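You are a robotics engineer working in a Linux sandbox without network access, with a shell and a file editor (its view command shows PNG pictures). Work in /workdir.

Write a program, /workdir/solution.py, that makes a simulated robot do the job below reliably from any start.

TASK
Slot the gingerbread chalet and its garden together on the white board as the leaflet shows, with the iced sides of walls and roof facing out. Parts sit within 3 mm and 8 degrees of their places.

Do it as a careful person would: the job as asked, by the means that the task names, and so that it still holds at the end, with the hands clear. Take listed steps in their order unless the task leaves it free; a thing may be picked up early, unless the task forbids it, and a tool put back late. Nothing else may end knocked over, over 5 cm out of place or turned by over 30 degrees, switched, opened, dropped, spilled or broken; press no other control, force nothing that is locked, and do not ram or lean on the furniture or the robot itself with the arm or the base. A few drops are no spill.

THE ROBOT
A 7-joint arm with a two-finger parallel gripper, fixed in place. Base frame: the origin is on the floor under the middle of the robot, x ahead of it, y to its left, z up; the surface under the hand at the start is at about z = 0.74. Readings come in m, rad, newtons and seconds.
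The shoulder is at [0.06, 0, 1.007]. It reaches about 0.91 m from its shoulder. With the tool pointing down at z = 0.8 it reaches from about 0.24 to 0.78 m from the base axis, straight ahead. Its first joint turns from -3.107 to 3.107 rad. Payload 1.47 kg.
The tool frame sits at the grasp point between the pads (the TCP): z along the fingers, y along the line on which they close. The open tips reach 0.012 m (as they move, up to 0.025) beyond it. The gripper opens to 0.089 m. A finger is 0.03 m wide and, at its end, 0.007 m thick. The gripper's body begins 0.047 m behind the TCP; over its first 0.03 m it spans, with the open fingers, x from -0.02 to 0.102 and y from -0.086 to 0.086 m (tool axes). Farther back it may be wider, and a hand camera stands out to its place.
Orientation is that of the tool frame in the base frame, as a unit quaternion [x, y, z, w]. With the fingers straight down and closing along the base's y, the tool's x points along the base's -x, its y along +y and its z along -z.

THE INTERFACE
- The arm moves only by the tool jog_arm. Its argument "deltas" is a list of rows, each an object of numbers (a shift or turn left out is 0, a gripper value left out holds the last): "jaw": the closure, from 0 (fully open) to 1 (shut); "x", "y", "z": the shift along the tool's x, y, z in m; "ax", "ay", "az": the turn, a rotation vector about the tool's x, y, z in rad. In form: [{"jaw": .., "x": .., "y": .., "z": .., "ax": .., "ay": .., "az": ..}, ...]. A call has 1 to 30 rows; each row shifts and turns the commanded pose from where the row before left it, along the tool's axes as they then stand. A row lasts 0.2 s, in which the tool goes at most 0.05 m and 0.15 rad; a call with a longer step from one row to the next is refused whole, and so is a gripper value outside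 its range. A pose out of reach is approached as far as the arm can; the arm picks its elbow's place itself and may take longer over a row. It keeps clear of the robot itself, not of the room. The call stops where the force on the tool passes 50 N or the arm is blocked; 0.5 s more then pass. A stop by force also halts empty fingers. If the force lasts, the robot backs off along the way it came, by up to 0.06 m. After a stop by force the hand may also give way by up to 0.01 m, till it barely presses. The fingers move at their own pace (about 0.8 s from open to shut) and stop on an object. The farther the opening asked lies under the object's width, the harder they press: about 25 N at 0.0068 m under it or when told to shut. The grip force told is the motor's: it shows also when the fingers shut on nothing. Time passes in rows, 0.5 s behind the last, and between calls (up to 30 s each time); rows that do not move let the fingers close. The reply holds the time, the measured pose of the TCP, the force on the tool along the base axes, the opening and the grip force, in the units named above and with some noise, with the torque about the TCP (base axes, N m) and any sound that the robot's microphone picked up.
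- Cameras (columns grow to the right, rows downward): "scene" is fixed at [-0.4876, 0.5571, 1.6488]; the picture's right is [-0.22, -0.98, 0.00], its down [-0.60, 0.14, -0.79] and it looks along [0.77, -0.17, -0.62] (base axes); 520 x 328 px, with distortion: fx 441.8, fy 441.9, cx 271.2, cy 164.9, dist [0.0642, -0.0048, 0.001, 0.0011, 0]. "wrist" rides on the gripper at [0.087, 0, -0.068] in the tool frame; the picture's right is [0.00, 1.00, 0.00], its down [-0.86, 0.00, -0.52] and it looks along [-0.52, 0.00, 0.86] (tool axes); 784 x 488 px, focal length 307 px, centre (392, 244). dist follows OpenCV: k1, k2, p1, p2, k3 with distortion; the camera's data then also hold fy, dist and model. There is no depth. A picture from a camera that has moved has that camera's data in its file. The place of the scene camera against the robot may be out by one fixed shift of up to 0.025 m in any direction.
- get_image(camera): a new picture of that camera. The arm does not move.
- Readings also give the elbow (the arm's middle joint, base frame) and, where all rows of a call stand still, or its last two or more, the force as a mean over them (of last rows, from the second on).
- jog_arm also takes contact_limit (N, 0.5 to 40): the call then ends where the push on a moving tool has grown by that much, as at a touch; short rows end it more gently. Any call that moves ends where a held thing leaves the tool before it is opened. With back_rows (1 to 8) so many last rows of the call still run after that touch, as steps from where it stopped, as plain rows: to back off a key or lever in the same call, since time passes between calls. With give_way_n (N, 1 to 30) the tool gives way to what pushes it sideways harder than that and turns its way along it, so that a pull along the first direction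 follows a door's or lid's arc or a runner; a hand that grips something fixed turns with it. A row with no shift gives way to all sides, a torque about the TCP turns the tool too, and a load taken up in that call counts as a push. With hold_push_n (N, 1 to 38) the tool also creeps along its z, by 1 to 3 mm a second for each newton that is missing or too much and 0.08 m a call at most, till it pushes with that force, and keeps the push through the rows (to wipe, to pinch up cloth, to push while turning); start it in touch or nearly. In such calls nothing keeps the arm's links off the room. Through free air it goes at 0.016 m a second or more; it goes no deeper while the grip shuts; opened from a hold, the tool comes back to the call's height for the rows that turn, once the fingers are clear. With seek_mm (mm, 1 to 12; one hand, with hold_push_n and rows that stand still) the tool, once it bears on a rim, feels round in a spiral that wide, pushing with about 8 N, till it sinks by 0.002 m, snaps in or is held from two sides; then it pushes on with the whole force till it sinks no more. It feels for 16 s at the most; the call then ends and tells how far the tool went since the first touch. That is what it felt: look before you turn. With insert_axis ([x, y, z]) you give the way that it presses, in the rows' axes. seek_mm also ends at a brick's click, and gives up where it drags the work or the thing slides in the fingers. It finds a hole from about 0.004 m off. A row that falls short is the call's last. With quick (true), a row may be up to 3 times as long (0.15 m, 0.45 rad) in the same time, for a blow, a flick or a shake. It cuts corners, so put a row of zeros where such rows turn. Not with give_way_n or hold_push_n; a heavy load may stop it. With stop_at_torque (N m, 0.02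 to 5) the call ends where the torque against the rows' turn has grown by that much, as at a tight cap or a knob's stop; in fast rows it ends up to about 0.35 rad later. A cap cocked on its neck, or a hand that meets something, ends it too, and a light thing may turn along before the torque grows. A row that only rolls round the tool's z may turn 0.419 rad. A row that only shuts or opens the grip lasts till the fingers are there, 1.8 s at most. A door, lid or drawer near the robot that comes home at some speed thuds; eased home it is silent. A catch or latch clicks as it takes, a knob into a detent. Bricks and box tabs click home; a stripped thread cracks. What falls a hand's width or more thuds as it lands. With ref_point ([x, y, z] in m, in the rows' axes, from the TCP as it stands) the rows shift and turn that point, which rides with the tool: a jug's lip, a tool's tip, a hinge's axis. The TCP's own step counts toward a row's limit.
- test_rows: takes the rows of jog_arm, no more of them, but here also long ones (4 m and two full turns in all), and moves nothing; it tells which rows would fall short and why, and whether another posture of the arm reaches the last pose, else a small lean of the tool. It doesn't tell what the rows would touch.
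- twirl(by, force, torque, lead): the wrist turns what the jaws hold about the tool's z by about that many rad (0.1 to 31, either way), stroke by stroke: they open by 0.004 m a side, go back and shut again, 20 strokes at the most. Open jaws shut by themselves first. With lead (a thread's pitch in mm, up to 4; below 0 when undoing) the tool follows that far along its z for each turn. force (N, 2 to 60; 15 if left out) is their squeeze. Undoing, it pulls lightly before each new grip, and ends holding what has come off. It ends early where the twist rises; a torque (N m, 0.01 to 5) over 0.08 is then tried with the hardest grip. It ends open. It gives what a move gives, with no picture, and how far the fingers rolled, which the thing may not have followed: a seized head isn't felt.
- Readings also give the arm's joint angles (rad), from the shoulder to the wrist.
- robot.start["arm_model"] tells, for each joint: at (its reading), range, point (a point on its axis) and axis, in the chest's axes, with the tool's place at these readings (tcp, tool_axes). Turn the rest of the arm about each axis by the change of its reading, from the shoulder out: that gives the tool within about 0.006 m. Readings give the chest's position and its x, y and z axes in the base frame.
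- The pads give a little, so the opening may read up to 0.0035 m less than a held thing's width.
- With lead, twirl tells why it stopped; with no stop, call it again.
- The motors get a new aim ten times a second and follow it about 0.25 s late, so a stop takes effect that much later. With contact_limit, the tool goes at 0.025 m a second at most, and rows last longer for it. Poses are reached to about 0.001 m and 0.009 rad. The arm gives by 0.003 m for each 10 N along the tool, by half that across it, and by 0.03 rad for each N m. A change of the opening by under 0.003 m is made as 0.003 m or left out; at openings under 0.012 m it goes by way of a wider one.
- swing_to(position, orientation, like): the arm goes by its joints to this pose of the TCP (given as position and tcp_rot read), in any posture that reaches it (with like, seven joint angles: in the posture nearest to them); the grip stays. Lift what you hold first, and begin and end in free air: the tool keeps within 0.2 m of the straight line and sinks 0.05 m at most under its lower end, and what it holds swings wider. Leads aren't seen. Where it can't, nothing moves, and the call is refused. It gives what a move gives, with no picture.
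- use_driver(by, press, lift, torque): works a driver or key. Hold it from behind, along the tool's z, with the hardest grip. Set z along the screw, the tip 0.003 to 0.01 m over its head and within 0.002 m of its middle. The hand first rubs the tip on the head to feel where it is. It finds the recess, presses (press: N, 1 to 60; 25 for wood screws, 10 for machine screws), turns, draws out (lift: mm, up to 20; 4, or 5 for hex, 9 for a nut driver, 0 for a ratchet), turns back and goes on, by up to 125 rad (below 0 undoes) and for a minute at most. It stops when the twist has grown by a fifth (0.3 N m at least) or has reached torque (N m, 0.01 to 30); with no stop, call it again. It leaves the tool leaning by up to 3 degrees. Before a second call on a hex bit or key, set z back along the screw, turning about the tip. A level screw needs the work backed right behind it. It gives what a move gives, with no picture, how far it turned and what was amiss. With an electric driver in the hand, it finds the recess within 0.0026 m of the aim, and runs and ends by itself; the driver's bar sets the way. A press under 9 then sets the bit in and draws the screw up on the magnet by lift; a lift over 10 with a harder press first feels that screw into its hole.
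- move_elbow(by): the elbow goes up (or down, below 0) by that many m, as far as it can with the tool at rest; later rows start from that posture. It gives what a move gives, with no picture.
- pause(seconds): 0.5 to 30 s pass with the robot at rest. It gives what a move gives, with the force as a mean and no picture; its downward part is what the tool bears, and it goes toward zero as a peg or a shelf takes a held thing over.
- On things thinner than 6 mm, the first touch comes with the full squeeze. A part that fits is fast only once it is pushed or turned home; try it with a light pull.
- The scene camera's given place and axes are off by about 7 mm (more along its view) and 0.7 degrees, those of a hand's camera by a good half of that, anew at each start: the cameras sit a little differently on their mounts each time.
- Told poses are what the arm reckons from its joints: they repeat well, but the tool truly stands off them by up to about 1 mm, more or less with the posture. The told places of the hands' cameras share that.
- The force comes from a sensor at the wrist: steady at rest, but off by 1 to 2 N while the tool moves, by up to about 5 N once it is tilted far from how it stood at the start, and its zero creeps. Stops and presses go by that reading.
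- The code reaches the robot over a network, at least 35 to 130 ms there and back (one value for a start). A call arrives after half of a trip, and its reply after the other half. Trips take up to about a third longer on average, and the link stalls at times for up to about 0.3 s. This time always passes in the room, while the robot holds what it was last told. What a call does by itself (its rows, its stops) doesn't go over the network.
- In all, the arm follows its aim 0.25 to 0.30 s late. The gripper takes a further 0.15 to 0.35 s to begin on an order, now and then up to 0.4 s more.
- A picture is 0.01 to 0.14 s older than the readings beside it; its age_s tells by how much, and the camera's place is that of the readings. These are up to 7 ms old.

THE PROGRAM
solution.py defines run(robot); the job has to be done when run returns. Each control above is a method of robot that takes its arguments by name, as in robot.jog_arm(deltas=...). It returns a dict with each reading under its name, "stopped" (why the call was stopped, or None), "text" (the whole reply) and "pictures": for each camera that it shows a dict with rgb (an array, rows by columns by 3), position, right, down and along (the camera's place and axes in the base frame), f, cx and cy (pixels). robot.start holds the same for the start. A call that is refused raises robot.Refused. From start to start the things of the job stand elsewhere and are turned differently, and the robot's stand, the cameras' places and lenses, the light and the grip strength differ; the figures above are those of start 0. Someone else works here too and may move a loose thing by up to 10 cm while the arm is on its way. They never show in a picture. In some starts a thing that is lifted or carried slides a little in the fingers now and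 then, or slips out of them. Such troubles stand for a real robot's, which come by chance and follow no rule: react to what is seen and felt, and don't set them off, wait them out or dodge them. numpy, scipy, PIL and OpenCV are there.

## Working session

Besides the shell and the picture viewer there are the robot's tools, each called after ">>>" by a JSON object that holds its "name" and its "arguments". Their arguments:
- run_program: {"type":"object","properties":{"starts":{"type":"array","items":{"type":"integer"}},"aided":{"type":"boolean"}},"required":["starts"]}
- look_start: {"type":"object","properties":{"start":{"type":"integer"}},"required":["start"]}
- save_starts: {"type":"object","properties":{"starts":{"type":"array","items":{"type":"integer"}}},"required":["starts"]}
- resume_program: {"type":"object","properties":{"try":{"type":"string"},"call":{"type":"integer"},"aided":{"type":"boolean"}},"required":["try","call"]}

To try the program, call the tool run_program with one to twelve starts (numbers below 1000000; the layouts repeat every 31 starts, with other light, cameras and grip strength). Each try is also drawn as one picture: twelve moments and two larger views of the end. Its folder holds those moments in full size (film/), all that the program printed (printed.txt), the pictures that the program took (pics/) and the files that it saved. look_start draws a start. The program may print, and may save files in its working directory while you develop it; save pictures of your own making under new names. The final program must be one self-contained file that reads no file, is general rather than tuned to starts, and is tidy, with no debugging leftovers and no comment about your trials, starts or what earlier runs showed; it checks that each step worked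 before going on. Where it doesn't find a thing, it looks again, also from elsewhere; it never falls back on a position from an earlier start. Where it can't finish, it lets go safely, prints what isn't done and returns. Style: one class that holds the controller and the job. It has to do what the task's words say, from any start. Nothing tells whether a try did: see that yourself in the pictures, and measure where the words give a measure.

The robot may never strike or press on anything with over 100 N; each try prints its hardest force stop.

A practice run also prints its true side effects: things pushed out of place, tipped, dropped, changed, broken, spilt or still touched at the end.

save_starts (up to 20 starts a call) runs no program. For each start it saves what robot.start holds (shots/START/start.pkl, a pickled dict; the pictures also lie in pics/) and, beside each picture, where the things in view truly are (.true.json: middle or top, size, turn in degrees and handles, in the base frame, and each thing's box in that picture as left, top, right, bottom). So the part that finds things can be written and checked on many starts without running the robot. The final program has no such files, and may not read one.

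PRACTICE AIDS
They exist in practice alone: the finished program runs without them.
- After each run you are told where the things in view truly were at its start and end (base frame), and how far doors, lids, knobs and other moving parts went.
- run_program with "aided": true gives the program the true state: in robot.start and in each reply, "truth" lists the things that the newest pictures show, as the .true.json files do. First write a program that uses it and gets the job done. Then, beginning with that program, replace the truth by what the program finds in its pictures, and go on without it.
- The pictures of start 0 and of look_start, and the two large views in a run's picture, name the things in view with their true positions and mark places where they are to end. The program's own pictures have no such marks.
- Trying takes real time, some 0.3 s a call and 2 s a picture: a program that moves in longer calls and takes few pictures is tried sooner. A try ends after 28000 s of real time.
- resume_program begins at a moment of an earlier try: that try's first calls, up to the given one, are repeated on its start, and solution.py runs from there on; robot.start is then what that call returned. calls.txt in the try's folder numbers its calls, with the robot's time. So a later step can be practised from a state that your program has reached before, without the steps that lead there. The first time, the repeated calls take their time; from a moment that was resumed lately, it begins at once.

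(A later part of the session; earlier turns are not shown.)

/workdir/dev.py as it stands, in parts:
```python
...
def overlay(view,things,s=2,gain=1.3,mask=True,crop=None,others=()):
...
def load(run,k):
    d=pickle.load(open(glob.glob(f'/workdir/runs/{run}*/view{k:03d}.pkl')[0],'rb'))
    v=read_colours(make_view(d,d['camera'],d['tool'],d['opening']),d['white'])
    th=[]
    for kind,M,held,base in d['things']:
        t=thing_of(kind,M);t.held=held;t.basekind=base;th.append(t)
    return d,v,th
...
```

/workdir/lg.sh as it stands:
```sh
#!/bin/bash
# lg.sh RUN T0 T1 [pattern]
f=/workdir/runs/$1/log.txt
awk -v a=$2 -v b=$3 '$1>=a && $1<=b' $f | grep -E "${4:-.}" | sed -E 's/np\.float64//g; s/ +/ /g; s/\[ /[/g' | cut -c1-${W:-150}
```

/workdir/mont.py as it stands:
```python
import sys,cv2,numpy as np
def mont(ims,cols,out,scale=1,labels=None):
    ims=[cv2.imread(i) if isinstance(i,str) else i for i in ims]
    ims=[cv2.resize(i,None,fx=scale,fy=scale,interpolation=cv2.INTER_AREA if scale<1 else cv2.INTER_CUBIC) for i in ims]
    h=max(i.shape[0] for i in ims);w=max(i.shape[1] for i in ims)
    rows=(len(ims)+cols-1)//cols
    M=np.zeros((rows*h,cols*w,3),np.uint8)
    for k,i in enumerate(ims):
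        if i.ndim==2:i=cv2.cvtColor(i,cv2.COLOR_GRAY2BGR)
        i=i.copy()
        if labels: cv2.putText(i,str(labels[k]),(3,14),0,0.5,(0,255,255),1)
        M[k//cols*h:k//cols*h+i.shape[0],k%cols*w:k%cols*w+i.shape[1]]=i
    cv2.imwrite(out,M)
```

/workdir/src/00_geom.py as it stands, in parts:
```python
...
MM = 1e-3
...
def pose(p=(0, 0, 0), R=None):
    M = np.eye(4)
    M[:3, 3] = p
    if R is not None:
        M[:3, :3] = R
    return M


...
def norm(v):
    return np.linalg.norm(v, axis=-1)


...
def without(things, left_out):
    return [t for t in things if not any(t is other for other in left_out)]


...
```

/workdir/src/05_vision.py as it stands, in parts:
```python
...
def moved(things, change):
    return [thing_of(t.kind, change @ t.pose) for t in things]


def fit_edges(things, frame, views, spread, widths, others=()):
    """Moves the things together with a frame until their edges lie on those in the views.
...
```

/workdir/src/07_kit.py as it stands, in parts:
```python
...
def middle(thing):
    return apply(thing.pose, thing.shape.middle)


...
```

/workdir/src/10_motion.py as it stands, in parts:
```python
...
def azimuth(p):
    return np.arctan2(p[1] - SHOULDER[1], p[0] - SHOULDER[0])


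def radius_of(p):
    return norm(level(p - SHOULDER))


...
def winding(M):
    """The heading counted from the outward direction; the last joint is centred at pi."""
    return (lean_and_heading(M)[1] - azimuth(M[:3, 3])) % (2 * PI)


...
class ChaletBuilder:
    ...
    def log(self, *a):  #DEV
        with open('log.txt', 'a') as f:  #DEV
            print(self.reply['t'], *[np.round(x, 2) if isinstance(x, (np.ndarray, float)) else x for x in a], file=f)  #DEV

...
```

```bash
cd /workdir && cat > jt.py <<'EOF'
exec(open('dev.py').read())
for r in sys.argv[1:]:
    print(r)
    for f in sorted(glob.glob(f'runs/{r}/state*.pkl')):
        s=pickle.load(open(f,'rb'));p=s['tool'][:3,3]
        print(' ',f[-11:-4],s['joints'],'az %.2f r %.2f z %.2f w %.2f'%(azimuth(p),radius_of(p),p[2],winding(s['tool'])))
EOF
python3 jt.py 024_start3 024_start2 | head -42; W=400 ./lg.sh 024_start3 100 920 EARLY | cut -c1-260; python3 -c "
import pickle;s=pickle.load(open('/workdir/shots/0/start.pkl','rb'));print([j['range'] for j in s['arm_model']['joints']] if 'joints' in s['arm_model'] else s['arm_model'])"
```

```text
024_start3
  00136.6 [ 0.33  0.84  0.98  1.3  -0.59  1.31 -1.23] az 0.97 r 0.64 z 0.92 w 4.66
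  00211.8 [ 0.28  0.43  0.81  1.96 -0.39  0.9   0.49] az 1.02 r 0.53 z 0.86 w 2.92
  00289.7 [ 0.21  0.34  0.68  1.98 -0.26  0.91  0.23] az 0.85 r 0.52 z 0.87 w 3.10
  00395.4 [-0.15  0.29  1.15  2.11 -0.33  0.94 -1.18] az 0.94 r 0.48 z 0.89 w 4.57
  00503.6 [ 0.13  0.6   0.99  1.74 -0.56  1.11 -1.08] az 0.93 r 0.56 z 0.89 w 4.59
  00534.2 [-0.38  0.9   1.31  1.64 -0.81  1.27 -1.04] az 0.59 r 0.58 z 0.90 w 4.65
  00585.0 [ 0.59  0.69  0.92  1.61 -0.9   1.53  0.93] az 1.10 r 0.54 z 0.88 w 2.84
  00641.4 [-0.47  0.74  1.24  1.94 -0.25  0.98  0.04] az 0.77 r 0.51 z 0.88 w 3.17
  00688.6 [ 0.55  0.65  0.92  1.6  -0.89  1.54  0.87] az 1.05 r 0.54 z 0.90 w 2.88
  00734.0 [ 0.81  0.32 -0.36  1.85  0.24  1.   -1.69] az 0.52 r 0.54 z 0.90 w 4.65
  00888.5 [ 0.82  1.03 -0.76  1.13 -2.48 -1.19  0.76] az 0.46 r 0.54 z 0.82 w 5.15
  00932.9 [ 0.78  1.04 -0.74  1.09 -2.48 -1.23  0.76] az 0.46 r 0.54 z 0.82 w 5.16
  00976.9 [ 0.79  1.07 -0.8   1.09 -2.41 -1.24  0.73] az 0.46 r 0.54 z 0.82 w 5.15
  01020.4 [ 0.8   1.05 -0.79  1.1  -2.42 -1.24  0.73] az 0.46 r 0.54 z 0.82 w 5.15
  01065.1 [ 0.8   1.06 -0.8   1.11 -2.4  -1.23  0.73] az 0.46 r 0.54 z 0.82 w 5.14
024_start2
  00096.5 [ 1.35  0.89 -0.38  0.76  0.31  1.68  0.15] az 1.21 r 0.64 z 0.96 w 2.88
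  00168.8 [ 1.88  0.03 -1.18  2.37  0.1   0.76  1.63] az 0.71 r 0.43 z 0.86 w 1.42
  00227.8 [ 1.28  0.33 -0.64  1.98  0.25  0.91 -1.62] az 0.69 r 0.52 z 0.87 w 4.59
  00331.4 [ 1.7   0.2  -1.12  2.17  0.23  0.9  -0.12] az 0.61 r 0.47 z 0.89 w 3.09
  00426.9 [ 1.7   0.21 -0.95  2.13  0.21  0.9   0.08] az 0.79 r 0.48 z 0.89 w 2.91
  00479.9 [ 0.79 -0.36 -0.13  2.87 -0.61  0.16  2.25] az 0.73 r 0.38 z 0.88 w 1.40
  00537.4 [ 0.56  0.87  0.17  1.   -0.06  1.77 -1.42] az 0.68 r 0.56 z 0.88 w 4.59
  00581.8 [ 0.41 -0.37  0.38  2.8   0.1   0.21 -1.43] az 0.72 r 0.41 z 0.90 w 4.55
  00632.5 [ 0.24  0.78  0.57  1.21 -0.13  1.71 -1.31] az 0.68 r 0.53 z 0.90 w 4.54
  00705.4 [-0.08  1.01  0.74  0.87 -0.52  1.41 -1.35] az 0.28 r 0.69 z 0.90 w 4.67
  00747.8 [-0.54  0.15  1.27  2.13 -0.18  0.98 -1.3 ] az 0.69 r 0.47 z 0.92 w 4.58
  00796.1 [-0.48  0.42  0.72  2.03 -0.37  0.83 -0.44] az 0.19 r 0.51 z 0.83 w 3.84
  00856.5 [-0.26  0.04  0.98  2.11 -0.05  1.    0.18] az 0.70 r 0.47 z 0.94 w 3.00
  00908.5 [-0.12  0.54  0.76  1.8  -0.45  0.97  0.26] az 0.52 r 0.56 z 0.86 w 3.17
  00983.8 [-0.05 -0.24  0.55  2.58  0.19  0.76 -0.21] az 0.50 r 0.37 z 0.87 w 3.20
  01114.1 [ 0.03 -0.27  0.47  2.52  0.15  0.87  1.4 ] az 0.50 r 0.37 z 0.89 w 1.62
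114.8 EARLY None ['out of reach, approached as far as the arm can: row 13 (row 13: joint 6 at its end (1 is at the shoulder); short by 0.007 m and 0.105 rad)']
116.0 EARLY None ['out of reach, approached as far as the arm can: row 1 (row 1: joint 6 at its end (1 is at the shoulder); short by 0.02 m and 0.0 rad)']
861.7 EARLY None ["out of reach, approached as far as the arm can: row 22 (row 22: the arm would meet the robot's body; short by 0.012 m and 0.017 rad)"]
863.2 EARLY None ["out of reach, approached as far as the arm can: row 3 (row 3: the arm would meet the robot's body; short by 0.015 m and 0.0 rad)"]
910.1 EARLY None ['out of reach, approached as far as the arm can: row 19 (row 19: joint 6, 7 at its end (1 is at the shoulder); short by 0.016 m and 0.087 rad)']
910.9 EARLY None ['out of reach, approached as far as the arm can: row 1 (row 1: joint 6, 7 at its end (1 is at the shoulder); short by 0.023 m and 0.0 rad)']
{'at': [1.61146, -0.71489, -1.13551, 2.19283, -0.65345, 1.3549, -2.38552], 'range': [[-3.05433, 3.05433], [-2.02458, 2.05949], [-3.05433, 3.05433], [-0.05236, 3.15905], [-3.05433, 3.05433], [-1.65806, 3.10669], [-3.05433, 3.05433]], 'point': [[0.06, 0.0, 0.0], [0.06, 0.0, 0.0], [0.0678, -0.1919, 0.2213], [0.1147, -0.1733, 0.2358], [0.4, 0.0311, 0.2221], [0.4, 0.0311, 0.2221], [0.4551, 0.0832, 0.125]], 'axis': [[0.0, 0.0, 1.0], [-0.9992, -0.0407, 0.0], [0.0267, -0.655, 0.7552], [-0.4492, 0.667, 0.5944], [0.7102, 0.6703, -0.2153], [-0.6862, 0.7274, 0.001], [-0.0015, 0.0, -1.0]], 'slides': [False, False, False, False, False, False, False], 'tcp': [0.4549, 0.0832, -0.0248], 'tool_axes': [[-1.0, -0.0002, 0.0015], [-0.0002, 1.0, 0.0], [-0.0015, 0.0, -1.0]]}
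```

```bash
cd /workdir && ./lg.sh 024_start3 688 890 'PLAN|DOWN|pick|TROU|EARLY|clasp|misfit|PRESS|search' | cut -c1-120; awk '$2>=730 && $2<=865' runs/024_start3/calls.txt | awk '{printf "%s:%s:%s ", $1,$2,substr($4,1,4)}' | fold -w 200 | tail -5
```

```text
688.6 misfit plank [0.23 -0.26 0.14 -3.3 -15.08 2.8 ] 181 [0.83, 0.84, 0.7, 0.74] err [0.1 0.2 1. ] tilt 28 yaw -45.0
734.0 search plank 1.86 [0.54 0.24 0.74]
734.0 PLAN plank 2.91 4.0 [0. 0. 0.03 -3.14 0. -0. ] board
738.1 pick err [0.2 -0.2 0.1] tilt 0 yaw 52.0
743.4 pick err [0.4 0.2 0.3] tilt 0 yaw 52.0
751.8 clasp 30.4 2.7 [-0.05 -0.02 0.41]
861.7 EARLY None ["out of reach, approached as far as the arm can: row 22 (row 22: the arm would meet the robot's body; 
863.2 EARLY None ["out of reach, approached as far as the arm can: row 3 (row 3: the arm would meet the robot's body; sh
863.2 TROUBLE it found no way there; nothing moved
888.5 PLAN plank 0.3 0.0 [-0. 0. 0.03 -3.14 0. -0. ] board
50.6:jog_ 591:751.8:jog_ 592:753.5:jog_ 593:758.5:jog_ 594:758.6:get_ 595:760.6:jog_ 596:760.8:get_ 597:762.3:jog_ 598:763.4:paus 599:764.2:jog_ 600:765.1:jog_ 601:766.0:jog_ 602:766.8:jog_ 603:767.6:
jog_ 604:768.5:jog_ 605:769.4:jog_ 606:770.2:jog_ 607:771.0:jog_ 608:771.9:jog_ 609:772.7:jog_ 610:773.6:jog_ 611:774.4:jog_ 612:775.3:jog_ 613:776.1:jog_ 614:777.0:jog_ 615:777.8:jog_ 616:778.7:jog_ 
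617:779.5:jog_ 618:780.4:jog_ 619:780.5:get_ 620:785.9:jog_ 621:786.0:get_ 622:791.8:jog_ 623:791.9:get_ 624:797.6:jog_ 625:797.8:get_ 626:807.0:jog_ 627:807.1:get_ 628:810.8:jog_ 629:810.8:get_ 630:8
15.5:jog_ 631:815.6:get_ 632:818.5:jog_ 633:818.5:get_ 634:823.2:jog_ 635:823.3:get_ 636:827.0:jog_ 637:827.1:get_ 638:832.0:jog_ 639:832.1:get_ 640:835.0:jog_ 641:835.1:get_ 642:841.7:jog_ 643:841.8:
get_ 644:845.5:jog_ 645:845.6:get_ 646:852.0:jog_ 647:852.1:get_ 648:855.0:jog_ 649:855.1:get_ 650:861.7:jog_ 651:863.2:jog_ 652:864.4:paus 
```

```bash
cd /workdir && W=170 ./lg.sh 024_start3 752 863 | grep -v creep; W=170 ./lg.sh 024_start3 673 735 | grep -v creep
```

```text
758.5 view 81
758.5 grip [-0.03 0.29 0.19 -0.32 -7.82 2.08] 146 0.87 0.75 -0.18
758.5 track board [1.55 -0.15 0.59 8.13 7.85 2.25] 636 0.84 -0.07
758.5 anchor [0.04 0. -0.12 -1.01 1.93 4.62] 78 0.75
758.5 held err [-0.2 -0. -0. ] tilt 28 yaw -45.0 board err [1.8 0.3 2.3] tilt 0 yaw -44.0 to go [-0.62 10.96 50.53 -12.16 4.1 -13.49]
760.6 view 82
760.6 grip [0.02 -0.04 0.12 -0.14 -0.49 -0.64] 146 0.92 0.91 -0.12
760.6 track board [0.02 -0.12 -0.05 1.91 3.56 -0.35] 639 0.81 -0.36
760.6 anchor [0.13 -0.07 -0.35 -0.73 0.82 4.42] 85 0.76
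760.6 held err [0.7 -0.4 0. ] tilt 28 yaw -45.0 board err [1.8 0.2 2.3] tilt 0 yaw -44.0 to go [0.44 0.35 27.35 -6.3 -5.59 -5.16]
780.4 view 83
780.4 grip [0.14 -0.05 -0.71 0.07 20.9 -0.72] 136 0.83 0.61 0.18
780.4 slid? [-6.800e-01 1.000e-02 -1.710e+00 -6.600e-01 4.102e+01 5.000e-02] 0.91 0.89 -0.09 True
780.4 track board [-0.68 0.17 -0.25 -6.3 -5.74 0.46] 621 0.67 -0.47
785.9 view 84
791.8 view 85
797.6 view 86
807.0 view 87
810.8 view 88
815.5 view 89
818.5 view 90
823.2 view 91
827.0 view 92
832.0 view 93
835.0 view 94
841.7 view 95
845.5 view 96
852.0 view 97
855.0 view 98
861.7 EARLY None ["out of reach, approached as far as the arm can: row 22 (row 22: the arm would meet the robot's body; short by 0.012 m and 0.017 rad)"]
685.2 view 72
685.2 grip [-2.000e-02 -0.000e+00 -1.000e-02 -1.100e-01 -1.931e+01 -1.530e+00] 135 0.88 0.91 -0.24
685.2 track board [-0.29 0.22 -0.14 2.75 3.34 -1.44] 619 0.76 0.01
685.2 anchor [0.49 -0.04 -0.56 -2.13 5.71 -4.43] 116 0.71
685.2 held err [0.1 -0.6 0.4] tilt 29 yaw -45.0 board err [0.1 0.7 1.1] tilt 0 yaw -44.0 to go [-0.42 -0.47 3.74 -5.09 18.75 0.33]
685.2 DOWN plank [0. 0.] 3.13 3.74 short 4.0
688.6 view 73
688.6 track board [0.08 -0.23 0.59 -0.35 -0.89 -0.09] 907 0.71 0.15
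688.6 anchor [0.17 0.18 -0.96 -2.28 2.07 -5.83] 145 0.78
688.6 misfit plank [0.23 -0.26 0.14 -3.3 -15.08 2.8 ] 181 [0.83, 0.84, 0.7, 0.74] err [0.1 0.2 1. ] tilt 28 yaw -45.0
698.1 view 74
698.1 track plank [0.04 0.66 -0.76 -0.26 -0.8 -1.9 ] 202 0.86 1.97
699.9 view 75
699.9 track plank [-0.12 0.08 -0.21 0.27 -0.11 -0.72] 202 0.81 1.92
723.1 view 76
728.6 view 77
734.0 view 78
734.0 search plank 1.86 [0.54 0.24 0.74]
734.0 PLAN plank 2.91 4.0 [0. 0. 0.03 -3.14 0. -0. ] board
```

```bash
cd /workdir && cat > t13.py <<'EOF'
exec(open('dev.py').read())
import re,collections
rng=np.random.default_rng(0)
pos=collections.defaultdict(list);cases=collections.defaultdict(list)
for r in (0,2,3,8,10,21):
    k=None
    for l in open(f'runs/024_start{r}/log.txt'):
        w=l.split()
        if w[1]=='view':k=int(w[2])
        if w[1]=='track': pos[w[2]].append([float(x) for x in w[-3:]]);cases[w[2]].append((r,k))
for kind,a in pos.items():
    a=np.array(a);print(kind,len(a),'count',np.percentile(a[:,0],[0,5,50]),'support',np.percentile(a[:,1],[0,2,10,50]),'merit',np.percentile(a[:,2],[0,10,50]))
for kind in ('board','fir_rack','wall_rack'):
    out=[]
    for i in rng.permutation(len(cases[kind]))[:14]:
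        r,k=cases[kind][i];d,v,th=load(f'024_start{r}/',k) if 0 else load(f'024_start{r}',k)
        grp=[t for t in th if t.basekind==kind]+[t for t in th if t.kind==kind];oth=without(th,grp)
        if not grp: continue
        for dist in (0.02,0.05):
            a=rng.uniform(0,7);g=moved(grp,pose(dist*np.array([np.cos(a),np.sin(a),0])));fr=pose(middle(g[-1]))
            s=[fit_edges(g,fr,[v],[reach/2,reach/2,.7*MM,.003,.003,6*reach],[reach,reach/2,2*MM,MM],oth) for reach in (5*MM,14*MM)]
            out.append(f"{s[0].support:.2f}/{s[1].support:.2f}"+('*' if norm(s[1].frame[:3,3]-middle(grp[-1]))<.003 else ''))
    print(kind,' '.join(out))
EOF
sed -i "s#runs/{run}\*/view#runs/{run}/view#" dev.py; python3 t13.py
```

```text
wall_rack 68 count [198.   215.05 557.5 ] support [0.67 0.74 0.81 0.91] merit [0.18 0.49 0.98]
board 501 count [140. 280. 569.] support [0.67 0.72 0.77 0.85] merit [-0.66 -0.17  0.27]
plank 74 count [177.   184.65 196.  ] support [0.3  0.72 0.78 0.84] merit [0.3  1.91 2.1 ]
beam 14 count [170. 170. 186.] support [0.74 0.75 0.81 0.95] merit [0.51 0.59 0.87]
chimney 14 count [125.  125.  188.5] support [0.83 0.84 0.88 0.94] merit [1.26 1.36 1.66]
fir_rack 63 count [103.  135.1 329. ] support [0.9  0.91 0.92 0.96] merit [-0.76 -0.6   0.44]
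toadstool 6 count [20.  25.  56.5] support [0.79 0.8  0.82 0.86] merit [0.99 1.04 1.21]
board 0.14/0.20 0.19/0.23 0.20/0.25 0.31/0.18 0.23/0.72* 0.24/0.21 0.25/0.52 0.24/0.24 0.12/0.48 0.12/0.10 0.20/0.99* 0.10/0.09 0.40/0.49 0.24/0.26 0.39/0.41 0.14/0.16 0.35/0.43 0.24/0.37 0.23/0.58 0.17/0.13 0.23/0.29 0.14/0.22 0.38/0.39 0.18/0.15 0.21/0.33 0.29/0.34 0.44/0.50 0.33/0.33
fir_rack 0.17/0.73 0.21/0.15 0.28/0.16 0.23/0.20 0.39/0.85 0.80/0.80 0.21/0.45 0.27/0.38 0.04/0.20 0.33/0.34 0.75/0.76 0.27/0.21 0.28/0.20 0.36/0.31 0.26/0.25 0.19/0.12 0.35/0.75 0.20/0.23 0.26/0.32 0.23/0.23 0.29/0.30 0.21/0.21 0.18/0.18 0.19/0.16 0.13/0.13 0.08/0.09 0.24/0.61 0.16/0.46
wall_rack 0.16/0.42 0.14/0.12 0.28/0.43 0.09/0.22 0.13/0.56 0.23/0.22 0.14/0.57 0.09/0.09 0.18/0.21 0.28/0.55 0.10/0.57 0.33/0.33 0.17/0.16 0.21/0.18 0.19/0.50 0.09/0.29 0.26/0.21 0.20/0.21 0.12/0.20 0.16/0.15 0.07/0.24 0.17/0.33 0.20/0.17 0.18/0.19 0.28/0.38 0.21/0.22 0.25/0.47 0.29/0.32
```

```bash
cd /workdir && ./lg.sh 024_start3 503 535 | grep -v creep | cut -c1-110;  ./lg.sh 024_start0 662 762 | grep -v -E 'creep|view' | cut -c1-100 | awk '!/clasp/ || NR%2'; cat > mv.py <<'EOF'
# which true things changed place between views although not handled
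exec(open('dev.py').read())
for r in sys.argv[1:]:
    last={};print(r)
    for f in sorted(glob.glob(f'runs/{r}/view*.pkl')):
        d=pickle.load(open(f,'rb'))
        for t in d['truth'] or []:
            key=t.get('id',t['name']);c=np.array(t['centre'])
            last.setdefault(key,[])
            if not any(norm(c-p)<.004 for p in last[key]):
                if int(f[-7:-4])>9 and c[2]<.76 : print('  ',f[-7:-4],key,np.round(c,3).tolist(),t['yaw'],t['tilt'])
                last[key].append(c)
EOF
python3 mv.py 024_start{0,2,3,8,10,21}
```

```text
503.6 view 50
503.6 track board [0.04 -0.28 -0.08 0.43 0.06 -0.14] 658 0.82 0.72
503.6 anchor [0.04 -0. -0.15 -4.68 -2.21 0.87] 135 0.84
503.6 misfit gable [-0.35 0.21 1.31 4.81 5.06 5.72] 146 [0.85, 0.83, 0.78, 0.77, 0.69, 0.68, 0.66, 0.73, 0.72]
503.6 PLAN plank 0.0 0.0 [0. 0. 0.03 3.14 -0. 0. ] board
507.9 view 51
507.9 track plank [-0.05 -0.22 -0.32 0.3 0.59 -3.9 ] 196 0.84 1.98
507.9 pick err [0.2 -0.4 0.1] tilt 0 yaw 42.0
513.3 view 52
513.3 track plank [-1.476e+01 -1.790e+00 1.600e-01 -9.000e-02 -1.000e-02 -1.453e+01] 177 0.3 0.3
513.3 TROUBLE the plank is not where it was
522.1 view 53
528.0 view 54
534.2 view 55
534.2 search plank 1.76 [0.58 0.25 0.74]
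534.2 PLAN plank 0.0 0.0 [-0. 0. 0.03 3.14 -0. -0. ] board
662.3 track board [-0.23 0.08 0.07 -1.28 -11.77 0.71] 727 0.82 0.6
662.3 anchor [0.4 0.74 -1.43 3.4 1.23 -2.97] 218 0.92
662.3 misfit plank [-0.64 -0.75 0.64 4.7 17.39 2.61] 172 [0.9, 0.9, 0.89, 0.82] err [-0.1 -2.6 -0.2]
662.3 PLAN plank 0.0 0.0 [0. -0. 0.03 0. 3.14 0. ] board
667.9 track plank [1.53 -1.27 -0.06 0.53 0.43 -1.92] 198 0.72 1.85
667.9 pick err [0.3 -0.8 5. ] tilt 0 yaw 43.0
673.3 track plank [-0.19 -0.14 -1.44 0.99 0.7 1.17] 192 0.77 2.21
673.3 pick err [0.1 -0.9 3.5] tilt 0 yaw 43.0
681.7 clasp 29.7 0.8 [-0.72 0.87 1.62]
686.8 clasp 28.4 0.7 [-0.6 0.09 0.92]
691.6 clasp 28.4 0.0 [-0.53 0.02 1.3 ]
696.5 clasp 27.5 0.6 [-0.98 -0.27 1.97]
701.4 clasp 27.3 0.5 [-0.58 -0.13 1.75]
707.3 clasp 25.7 0.1 [-0.12 0.38 -0.41]
712.8 clasp 25.7 0.0 [-0.25 0.54 -0.46]
717.6 clasp 24.3 0.0 [-0.26 0.53 -0.47]
722.7 clasp 24.3 0.1 [-0.26 0.54 -0.43]
728.2 clasp 23.5 0.1 [-0.24 0.53 -0.43]
732.0 TROUBLE the plank is not where it was
746.6 search plank 2.35 [0.55 0.1 0.74]
746.6 PLAN plank 0.0 0.0 [0. -0. 0.03 0. 3.14 0. ] board
753.4 track plank [-0.09 0.23 -0.59 -0.84 -0.8 -0.04] 196 0.87 2.02
753.4 pick err [-0.6 -1.2 -0.2] tilt 0 yaw 43.0
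758.7 track plank [-0.37 -0.27 0. -1.37 -1.37 0.72] 185 0.89 2.27
758.7 pick err [-1. -1.5 -0.2] tilt 0 yaw 43.0
024_start0
024_start2
   071 sugar ridge beam [0.735, 0.162, 0.746] -171.0 0
024_start3
   052 gingerbread roof plank [0.579, 0.247, 0.744] 41.0 0
   076 gingerbread roof plank [0.538, 0.237, 0.744] 52.0 0
   101 gingerbread roof plank [0.543, 0.24, 0.744] 52.0 0
024_start8
024_start10
024_start21
   083 gingerbread roof plank [0.367, -0.316, 0.744] -167.0 0
   105 sugar ridge beam [0.666, -0.337, 0.746] 158.0 0
```

```bash
cd /workdir && W=200 ./lg.sh 024_start0 1624 1764 | grep -v -E 'creep|track board'| cut -c1-175; ./lg.sh 024_start0 1753 1763 creep | tail -4
```

```text
1624.8 view 154
1624.8 anchor [0.13 -0. 0.48 -0.99 1.3 0.68] 162 0.93
1624.8 misfit white_fir [-0.05 -0.55 -0.23 -2.74 -12.2 -9.31] 125 [0.95, 0.96, 0.96, 0.72, 0.72, 0.73, 0.73, 0.72, 0.66, 0.62] err [0.2 -1.3 0.5] tilt 0 yaw -136.0
1624.8 PLAN toadstool 2.53 0.0 [-0.01 0. 0.04 1.41 2.45 0.25] board
1634.6 view 155
1634.6 track toadstool [0.45 -0.11 0. 0.01 0. 0. ] 20 0.87 0.99
1634.6 pick err [0.2 -1.3 -0.2] tilt 0 yaw -168.0
1639.9 view 156
1639.9 track toadstool [0.55 0.08 0.19 0.04 0.02 0.07] 49 0.79 1.1
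1639.9 pick err [0.7 -1.3 0. ] tilt 0 yaw -168.0
1647.8 clasp 24.8 1.7 [0.09 0.38 -0.4 ]
1650.3 clasp 24.8 2.1 [0.13 0.39 -0.38]
1656.3 view 157
1656.3 grip [-0.9 0.11 -0.39 -0.19 -18.9 -0.05] 30 0.73 0.76 0.01
1656.3 slid? [-3.11 0.29 1.13 -0.22 2.41 0.07] 0.72 0.9 0.09 False
1656.3 held err [0.4 -2.4 -0.9] tilt 13 yaw 117.0 board err [0.5 -0.5 0.7] tilt 0 yaw -46.0 to go [1.41 3.53 157.08 -13.92 -8.77 -5.48]
1662.9 view 158
1662.9 grip [-0.03 0.03 -0.5 0.11 10.34 0.05] 30 0.7 0.81 -0.12
1662.9 slid? [-2.5800e+00 1.8000e-01 2.5100e+00 -9.0000e-02 -1.0498e+02 -1.0000e-02] 0.79 0.83 0.06 False
1662.9 held err [0.8 -3. 0.3] tilt 12 yaw 117.0 board err [0.6 -0.9 0.2] tilt 0 yaw -46.0 to go [0.44 4.34 27.68 15.5 -4.15 -3.99]
1670.0 view 159
1670.0 grip [-0. 0.01 -0.07 -0.01 0.41 -0.01] 11 0.79 0.86 -0.0
1670.0 held err [1.1 -3.2 -0.6] tilt 13 yaw 117.0 board err [0.6 -1.1 -0. ] tilt 0 yaw -46.0 to go [0.68 5.61 9.02 9.63 0.19 -3.78]
1670.0 DOWN toadstool [0. 0.] 8.96 9.02 short 0.0
1671.3 view 160
1671.3 grip [-0.03 0.02 -0.36 0.08 8.99 0.04] 32 0.77 0.9 -0.18
1671.3 held err [1. -2.9 -0.5] tilt 13 yaw 118.0 board err [0.7 -1. 0.2] tilt 0 yaw -46.0 to go [1.13 4.29 15.91 15.02 4.26 -4.05]
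1704.8 view 161
1704.8 grip [0.01 0.03 0.3 -0.02 1.61 -0. ] 9 0.25 0.33 -0.03
1704.8 slid? [-1.030e+00 3.300e-01 -7.360e+00 -2.400e-01 9.805e+01 -6.000e-02] 0.74 0.89 0.09 True
1704.8 held err [0.1 -6.5 -3.9] tilt 21 yaw 125.0 board err [0.8 -2.3 -0.5] tilt 0 yaw -46.0 to go [7.42 5.71 4.9 99.38 48.62 -0.45]
1704.8 DOWN toadstool [1. 0.] -2.28 4.9 short 0.0
1706.7 view 162
1706.7 grip [-0.000e+00 5.000e-02 -1.000e-02 2.400e-01 -2.332e+01 4.000e-02] 37 0.32 0.43 0.04
1706.7 slid? [-0.85 0.39 0.49 -0.84 -128.85 -0.38] 0.64 0.81 -0.04 True
1706.7 held err [-1. -7.2 -4.8] tilt 22 yaw 125.0 board err [0.7 -2. -0.1] tilt 0 yaw -46.0 to go [10.01 3.97 15.76 -17.25 -17.57 -2.48]
1729.6 view 163
1729.6 grip [0. 0. 0. 0. 0. 0.] 0 0.0 0.0 0.0
1729.6 slid? [-9.000e-01 6.000e-02 -5.900e+00 6.000e-02 -9.974e+01 -5.000e-02] 0.67 0.83 -0.01 True
1729.6 held err [-2.4 -8.2 -5.7] tilt 23 yaw 129.0 board err [1.2 -1.9 0.1] tilt 0 yaw -46.0 to go [3.07 -1.73 2.89 -83.65 -53.92 0.73]
1729.6 DOWN toadstool [-1. 0.] -2.7 2.89 short 0.0
1733.1 view 164
1733.1 misfit toadstool [-0.16 -0.61 6.38 19.97 -6.34 0.14] 37 [0.21, 0.18, 0.33, 0.24] err [9.6 1.3 0.3] tilt 73 yaw 166.0
1762.2 PRESSED -5.17
1763.8 TROUBLE the toadstool is not where it was
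1759.8 creep 2.33 [-4.51 -0.62 0. ] [-0.3 -0.14 0.12] 20.2
1760.6 creep 1.43 [-4.51 -0.72 0. ] [-0.3 -0.24 0.32] 19.2
1761.4 creep 0.43 [-4.41 -0.73 0. ] [-0.1 -0.14 0.12] 19.9
1762.2 creep -0.67 [-4.51 -0.73 0. ] [-0.3 -0.34 0.12] 20.2
```

```bash
cd /workdir && W=200 ./lg.sh 024_start10 1440 1700 | grep -v -E 'creep|track board'| cut -c1-175 | tail -42
```

```text
1534.9 view 159
1534.9 grip [0.01 0.01 0.07 0.16 -2.93 0.04] 33 0.67 0.9 0.15
1534.9 held err [-0.3 0.8 -1.6] tilt 6 yaw 148.0 board err [-0.7 -1. -1.4] tilt 0 yaw -43.0 to go [-0.1 -2.19 8.77 -6.44 -4.65 0.76]
1534.9 DOWN toadstool [-1. 0.] 8.93 8.77 short 0.0
1536.4 view 160
1536.4 grip [0. -0. -0.09 -0.3 -4.97 -0.09] 33 0.75 0.9 0.16
1536.4 held err [-0.5 0.1 -0.5] tilt 5 yaw 148.0 board err [-0.7 -1.1 -1.2] tilt 0 yaw -43.0 to go [-0.51 -2.03 16.7 -13.3 -1.8 0.23]
1544.1 view 161
1544.1 grip [-0. 0.02 -0.21 -0.07 12.76 -0.03] 26 0.66 0.85 0.12
1544.1 slid? [2.12 0.07 -2.13 -0.66 -44.52 -0.24] 0.81 0.94 -0.02 True
1544.1 held err [-0. 1.1 1.4] tilt 6 yaw 148.0 board err [-0.9 -1.2 -1.7] tilt 0 yaw -43.0 to go [0.75 -0.73 11.1 -37.83 16.88 0.88]
1544.1 DOWN toadstool [0. 0.9] 8.59 11.1 short 0.0
1545.7 view 162
1545.7 grip [0.000e+00 -1.000e-02 7.000e-02 -1.600e-01 3.236e+01 -6.000e-02] 29 0.75 0.9 0.04
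1545.7 held err [-0.5 1. 1.3] tilt 5 yaw 148.0 board err [-0.9 -0.9 -1.3] tilt 0 yaw -43.0 to go [1.5 -0.73 15.68 -11.92 1.43 0.42]
1549.8 view 163
1549.8 grip [-1.000e-02 3.000e-02 -1.900e-01 -2.200e-01 1.205e+01 -8.000e-02] 31 0.68 0.81 0.03
1549.8 slid? [1.550e+00 -9.000e-02 -1.740e+00 1.500e-01 -5.605e+01 1.000e-02] 0.78 0.82 -0.1 False
1549.8 held err [0.2 2. 0.5] tilt 6 yaw 148.0 board err [-0.8 -0.9 -1.5] tilt 0 yaw -43.0 to go [-0.88 -0.15 10.95 13.17 -9.82 0.51]
1549.8 DOWN toadstool [0. -0.9] 10.83 10.95 short 0.0
1551.5 view 164
1551.5 grip [-0.01 -0.06 -0.2 -0.09 -8.66 -0.03] 30 0.7 0.81 -0.02
1551.5 slid? [-0.11 -0.14 -0.05 0.47 -27.94 0.14] 0.72 0.9 0.01 False
1551.5 held err [-0.1 0.8 1. ] tilt 5 yaw 148.0 board err [-0.8 -1.2 -1.4] tilt 0 yaw -43.0 to go [-1.08 -1.2 16.26 4.37 -5.67 0.89]
1558.6 view 165
1558.6 grip [-0.01 -0.03 -0.23 0.03 -1.67 -0.01] 14 0.65 0.57 -0.01
1558.6 slid? [1.6600e+00 -4.0000e-02 -1.9700e+00 -5.1000e-01 1.1322e+02 -1.5000e-01] 0.8 0.86 -0.08 True
1558.6 held err [0.9 2.5 3.2] tilt 7 yaw 148.0 board err [-0.8 -1. -1.6] tilt 0 yaw -43.0 to go [1.7 3.99 12.81 103.12 -61.88 1.02]
1558.6 DOWN toadstool [2. 0.] 10.12 12.81 short 0.0
1560.2 view 166
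1560.2 grip [-1.000e-02 3.000e-02 -1.100e-01 4.000e-02 -1.561e+01 3.000e-02] 21 0.71 0.75 -0.09
1560.2 slid? [6.2000e-01 7.0000e-02 -1.2500e+00 -4.3000e-01 -1.0817e+02 -1.2000e-01] 0.77 0.89 -0.19 True
1560.2 held err [0.4 2.5 3.8] tilt 6 yaw 148.0 board err [-0.8 -1.1 -1.6] tilt 0 yaw -43.0 to go [0.64 2.9 17.43 7.93 -7.94 -0.25]
1576.9 view 167
1576.9 grip [0. 0. 0. 0. 0. 0.] 0 0.0 0.0 0.0
1576.9 slid? [4.670e+00 1.800e-01 -5.380e+00 4.000e-02 1.002e+02 9.000e-02] 0.64 0.67 -0.0 True
1576.9 held err [2.5 3.7 -6.3] tilt 5 yaw 148.0 board err [-0.1 0.4 -1.5] tilt 0 yaw -43.0 to go [0.86 0.3 4.14 83.42 -54.65 6.31]
1576.9 DOWN toadstool [-2. 0.] -2.2 4.14 short 0.0
1580.6 view 168
1580.6 misfit toadstool [-0.08 -1. 7.01 19.72 0.96 -0.16] 29 [0.11, 0.38, 0.47, 0.41] err [1.4 5.7 -9.4] tilt 0 yaw 148.0
1594.8 PRESSED 9.15
1609.6 PRESSED 9.05
```

```bash
cd /workdir && ./lg.sh 024_start10 1430 1530 'PLAN|pick|clasp|grip|slid|held|DOWN' | cut -c1-130 | head -24; python3 - <<'EOF'
exec(open('dev.py').read())
ims=[]
for r,ks in (('024_start0',(156,157,158)),('024_start10',(152,153,154))):
  for k in ks:
    d,v,th=load(r,k);t=[x for x in th if x.kind=='toadstool']
    ims.append(overlay(v,t,4,1.5,mask=False,crop=(420,420)))
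mont(ims,3,'v/a.png',1)
EOF
```

```text
1470.3 PLAN toadstool 1.97 0.0 [-0.01 -0. 0.04 2.54 1.47 0.45] board
1485.0 pick err [-0.9 -1.9 0.1] tilt 0 yaw 128.0
1489.8 pick err [-0.9 -1.7 0.5] tilt 0 yaw 128.0
1497.3 clasp 25.0 2.1 [0.4 -0.44 0.13]
1502.4 grip [-0.07 0.82 -0.05 -0.51 32.8 -0.1 ] 29 0.75 0.9 0.07
1502.4 held err [-0.6 -0. -0.6] tilt 1 yaw 148.0 board err [-0.5 -1.4 -0. ] tilt 0 yaw -43.0 to go [0.67 -1.51 155.83 18.27 -25.48
1508.8 grip [-1.000e-02 0.000e+00 -1.600e-01 3.500e-01 2.102e+01 1.100e-01] 33 0.67 0.81 0.04
1508.8 slid? [2.000e-02 -5.000e-02 -2.200e-01 1.710e+00 2.365e+01 4.000e-01] 0.66 0.81 0.04 False
1508.8 held err [-0.7 -0.1 -0.5] tilt 2 yaw 148.0 board err [-0.6 -0.9 -1.3] tilt 0 yaw -43.0 to go [0.19 -0.82 28.08 17.34 -16.01
1518.0 grip [-0. 0.13 -0.18 -0.14 18.15 -0.03] 21 0.71 0.9 0.08
1518.0 held err [-0.6 0.8 -0.4] tilt 5 yaw 148.0 board err [-0.8 -1. -1.5] tilt 0 yaw -43.0 to go [0.35 0.15 9.17 17.96 -16.42 1.2
1518.0 DOWN toadstool [0. 0.] 9.13 9.17 short 0.0
1519.3 grip [0. -0.01 -0.02 0.34 -3.69 0.1 ] 34 0.76 0.9 0.12
1519.3 held err [-0.4 0.7 -0.6] tilt 4 yaw 148.0 board err [-0.7 -1.1 -1.6] tilt 0 yaw -43.0 to go [0.38 0.06 16.02 14.6 -13.5 0.2
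1527.8 grip [0. 0.02 -0.16 0. -1.71 -0.01] 12 0.73 0.83 0.1
1527.8 held err [-0.2 0.4 -1.5] tilt 7 yaw 148.0 board err [-0.6 -1. -1.5] tilt 0 yaw -43.0 to go [1.63 -0.12 9.15 -1.28 -3.67 0.7
1527.8 DOWN toadstool [1. 0.] 9.28 9.15 short 0.0
1529.1 grip [-0. 0.03 -0.18 -0.17 -7.77 -0.06] 34 0.68 0.9 0.11
1529.1 held err [-0.2 0.8 -1.3] tilt 6 yaw 148.0 board err [-0.6 -1.1 -1.4] tilt 0 yaw -43.0 to go [0.58 -1.02 15.14 -10.27 1.67 0
```

View /workdir/v/a.png

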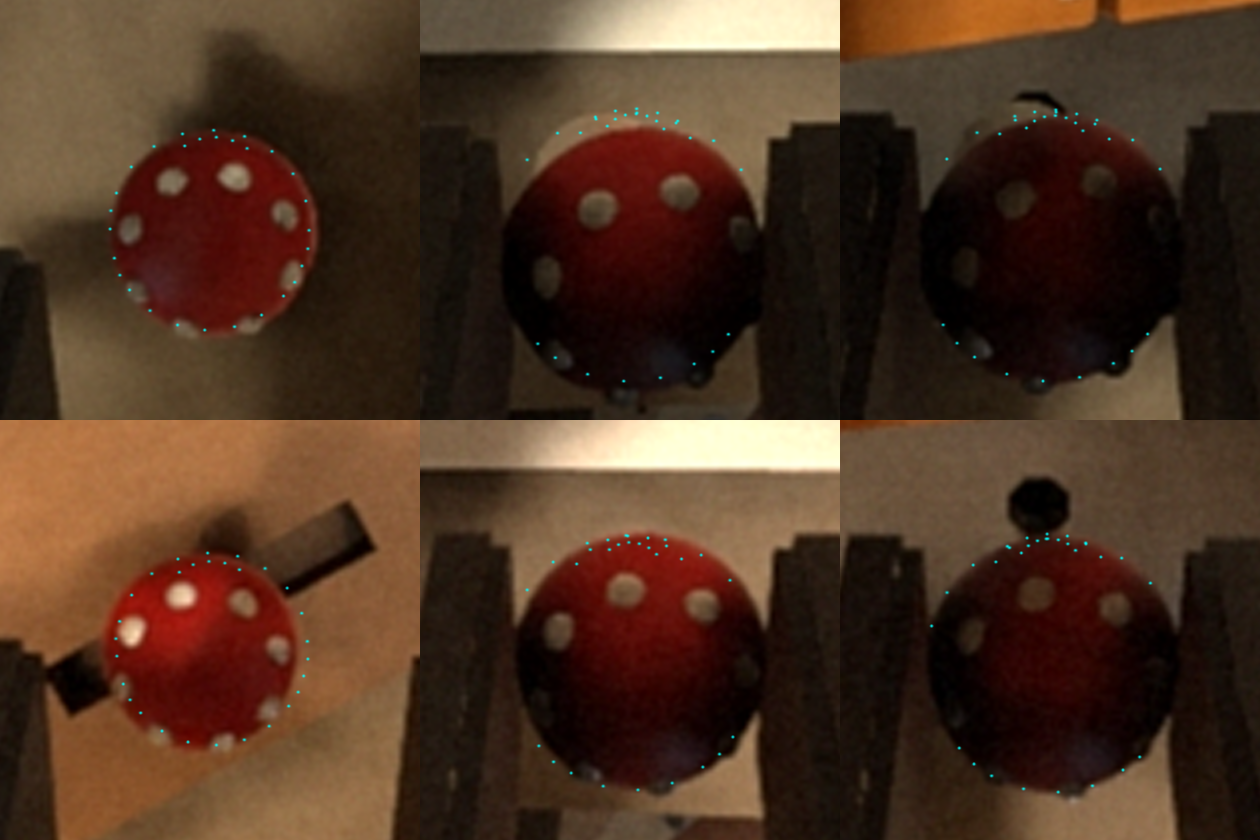

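```bash
cd /workdir; ./lg.sh 024_start2 625 1000 'PLAN|pick|clasp|DOWN|TROU|EARLY|PRESS|misfit' | cut -c1-120 | head -40; ./lg.sh 024_start10 880 1150 'PLAN|pick|clasp|DOWN|TROU|EARLY|PRESS|held' | cut -c1-135 | head -16
```

```text
629.3 DOWN plank [0. 0.] 2.33 3.24 short 4.0
632.5 misfit plank [-0.05 0.15 -1.35 -2.3 -21.71 3.97] 172 [0.9, 0.9, 0.81, 0.77] err [0.8 0.2 1.5] tilt 28 yaw -148.0
705.4 PLAN beam 1.69 0.0 [0. 0. 0.03 3.14 -0. -0. ] board
708.8 pick err [0.4 0.5 0.3] tilt 0 yaw -171.0
713.8 pick err [0.6 0. -0.3] tilt 0 yaw -171.0
719.5 clasp 18.1 4.0 [0.47 -0.07 0.12]
744.6 DOWN beam [0. 0.] -1.97 -1.95 short 0.0
747.8 misfit beam [-1.13 0.3 -1.17 -6.74 -12.02 -1.2 ] 164 [0.94, 0.92, 0.92, 0.81] err [0.2 1.6 1.5] tilt 0 yaw -148.0
747.8 PLAN chimney 0.28 0.0 [0. 0. 0.04 -3.14 0. -0. ] board
752.5 pick err [-0.1 0.4 -0.3] tilt 0 yaw 141.0
756.7 pick err [-0.1 0.5 -0.1] tilt 0 yaw 141.0
762.8 clasp 20.0 8.9 [0.19 -0.2 -0.01]
763.9 EARLY stopped in row 4: the held thing left the tool; the commanded pose is now the measured one []
764.9 TROUBLE the chimney does not come free
774.2 EARLY stopped in row 15: the force on the tool changed by as much as was asked; the commanded pose now lies on the
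774.2 TROUBLE something is in the way
796.1 PLAN chimney 0.25 0.0 [0. 0. 0.04 -3.14 0. -0. ] board
799.1 pick err [-0.9 -0.8 -3.5] tilt 0 yaw 141.0
803.3 pick err [-0.3 -0.5 -1.4] tilt 0 yaw 141.0
810.9 clasp 20.0 2.4 [0.15 -0.19 -0.03]
826.9 DOWN chimney [0. 0.] 7.95 8.29 short 0.0
836.5 DOWN chimney [1. 0.] 7.64 8.18 short 0.0
853.4 DOWN chimney [-1. 0.] 0.23 1.11 short 0.0
856.5 misfit chimney [-0.55 0.52 -0.4 4.94 -1.42 1. ] 110 [0.93, 0.93, 0.94, 0.47] err [1.1 0. -0.1] tilt 0 yaw 122.0
856.5 PLAN red_fir 0.0 0.0 [0. 0. 0.05 0. 3.14 0. ] board
861.8 pick err [-0.5 0.2 0.6] tilt 0 yaw -47.0
865.1 pick err [-0.2 -0. 0.7] tilt 0 yaw -47.0
873.0 clasp 6.0 3.9 [0.01 -0.11 0.03]
905.4 DOWN red_fir [0. 0.] 0.45 0.86 short 0.0
908.5 misfit red_fir [0.62 -0.19 0.19 0.65 2.47 -4.64] 132 [0.93, 0.91, 0.84, 0.84] err [0.4 -0.4 -0.1] tilt 0 yaw -148.
908.5 PLAN red_fir 0.41 0.0 [0. -0. 0.06 3.14 -0. 0. ] board
913.7 pick err [0.1 0.2 0.6] tilt 0 yaw -47.0
917.0 pick err [-0.3 0.3 0. ] tilt 0 yaw -47.0
923.6 clasp 6.0 4.7 [0.08 0. 0.1 ]
942.1 DOWN red_fir [0. 0.] 9.08 9.22 short 0.0
950.0 DOWN red_fir [1. 0.] 8.89 8.88 short 0.0
958.2 DOWN red_fir [-1. 0.] 8.72 8.38 short 0.0
980.2 DOWN red_fir [0. 0.9] 1.65 2.92 short 0.0
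983.8 misfit red_fir [0.25 0.25 0.54 3.94 12.51 4.62] 129 [0.9, 0.9, 0.82, 0.79] err [-0.2 -0.6 0.1] tilt 0 yaw 32.0
983.8 PLAN white_fir 2.05 14.0 [0. 0. 0.08 0. 3.14 0. ] board
895.1 held err [-1.2 -1.1 -0.5] tilt 0 yaw -43.0 board err [0. -1.5 1. ] tilt 0 yaw -43.0 to go [-0.38 -0.29 -1.5 -2.4 -6.15 0.69]
895.1 DOWN beam [0. 0.] -1.99 -1.5 short 0.0
898.9 PLAN chimney 1.28 0.0 [0. 0. 0.04 -2.22 -2.22 0. ] board
903.3 pick err [-0.5 0.5 -0.8] tilt 0 yaw -160.0
907.6 pick err [-0.2 0.5 -2.2] tilt 0 yaw -160.0
917.6 clasp 19.8 5.8 [1.03 -0.26 0.42]
922.9 held err [-1.6 -1.4 -1.9] tilt 0 yaw 137.0 board err [0.3 -1.7 0.7] tilt 0 yaw -43.0 to go [-1.45 -0.35 35.24 -6.76 -3.9 -4.24]
924.3 held err [-1.8 -1.1 -1.8] tilt 0 yaw 137.0 board err [0.2 -1.6 0.9] tilt 0 yaw -43.0 to go [-2.42 0.66 27.57 4.03 -7.76 -5.59]
934.1 held err [-0.9 -1.3 -2.4] tilt 0 yaw 137.0 board err [0.2 -1.3 0.5] tilt 0 yaw -43.0 to go [-1.48 1. 6.82 6.77 -3.46 3.74]
934.1 DOWN chimney [0. 0.] 7.36 6.82 short 0.0
935.6 held err [-1.4 -1.9 -2.3] tilt 0 yaw 137.0 board err [0.1 -1.5 0.6] tilt 0 yaw -43.0 to go [-1.57 0.28 16.89 6.26 -2.39 2.61]
946.6 held err [-1. -1. -2.2] tilt 1 yaw 137.0 board err [0.5 -1.4 0.7] tilt 0 yaw -43.0 to go [-1.97 0.93 6.25 12.46 -3.83 3.85]
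946.6 DOWN chimney [1. 0.] 6.92 6.25 short 0.0
948.2 held err [-0.8 -2.3 -1.6] tilt 0 yaw 137.0 board err [0.2 -1.8 0.7] tilt 0 yaw -43.0 to go [-1.83 1.09 17.47 3.01 -3.39 2.04]
961.8 held err [-0.9 -1.1 -1.8] tilt 1 yaw 137.0 board err [-0.1 -1.4 0.7] tilt 0 yaw -43.0 to go [-1.61 1.41 7.37 30.37 0.7 2.46]
961.8 DOWN chimney [-1. 0.] 4.71 7.37 short 0.0
```

```bash
cd /workdir && ./lg.sh 024_start2 756 800 | cut -c1-120; awk '$2>=760 && $2<=797' runs/024_start2/calls.txt | awk '{printf "%s:%s:%s ", $1,$2,substr($4,1,4)}'
```

```text
756.7 view 81
756.7 track chimney [-0.03 0.06 0.27 0.01 -0.02 1.89] 252 0.96 1.67
756.7 pick err [-0.1 0.5 -0.1] tilt 0 yaw 141.0
760.0 creep 1.77 [-0.46 2.82 0. ] [0. 0. 0.] 0.0
760.8 creep 0.77 [-0.36 2.92 0. ] [-0.17 -0.02 0.07] 0.1
761.6 creep -0.13 [-0.56 2.82 0. ] [0.03 -0.12 0.27] 0.2
762.8 clasp 20.0 8.9 [0.19 -0.2 -0.01]
763.9 EARLY stopped in row 4: the held thing left the tool; the commanded pose is now the measured one []
764.9 TROUBLE the chimney does not come free
774.2 EARLY stopped in row 15: the force on the tool changed by as much as was asked; the commanded pose now lies on the
774.2 TROUBLE something is in the way
784.4 creep 9.2 [0.44 -0.05 0. ] [0. 0. 0.] 1.7
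785.2 creep 8.7 [0.24 0.25 0. ] [-0.11 0.08 0.52] 2.0
786.0 creep 7.6 [0.34 -0.05 0. ] [-0.31 -0.12 0.52] 2.0
786.8 creep 6.8 [0.34 0.15 0. ] [-0.31 -0.02 0.92] 2.0
787.6 creep 5.8 [0.44 0.25 0. ] [-0.31 -0.02 0.62] 1.9
788.4 creep 5.0 [0.34 0.05 0. ] [-0.31 0.08 0.52] 1.8
789.2 creep 4.0 [0.54 0.05 0. ] [-0.01 -0.12 0.52] 2.2
790.0 creep 3.3 [0.24 -0.05 0. ] [-0.21 -0.22 0.62] 1.8
790.8 creep 2.2 [0.44 0.05 0. ] [-0.21 0.08 0.52] 2.1
791.5 creep 1.6 [0.44 -0.15 0. ] [-0.21 0.18 0.62] 1.9
792.4 creep 0.4 [0.44 -0.05 0. ] [-0.11 0.08 0.42] 1.6
793.1 creep -0.4 [0.34 -0.25 0. ] [0.09 0.08 0.52] 2.2
796.1 PLAN chimney 0.25 0.0 [0. 0. 0.04 -3.14 0. -0. ] board
799.1 view 82
799.1 track chimney [-1.3 -1.54 0.13 0.23 0.27 11.51] 125 0.96 1.41
799.1 pick err [-0.9 -0.8 -3.5] tilt 0 yaw 141.0
661:760.0:paus 662:760.8:jog_ 663:761.6:jog_ 664:762.8:jog_ 665:763.9:jog_ 666:764.9:paus 667:766.0:paus 668:768.0:jog_ 669:774.2:jog_ 670:775.2:paus 671:777.2:jog_ 672:783.3:jog_ 673:784.4:paus 674:785.2:jog_ 675:786.0:jog_ 676:786.8:jog_ 677:787.6:jog_ 678:788.4:jog_ 679:789.2:jog_ 680:790.0:jog_ 681:790.8:jog_ 682:791.5:jog_ 683:792.4:jog_ 684:793.1:jog_ 685:794.3:jog_ 686:796.1:jog_ 
```

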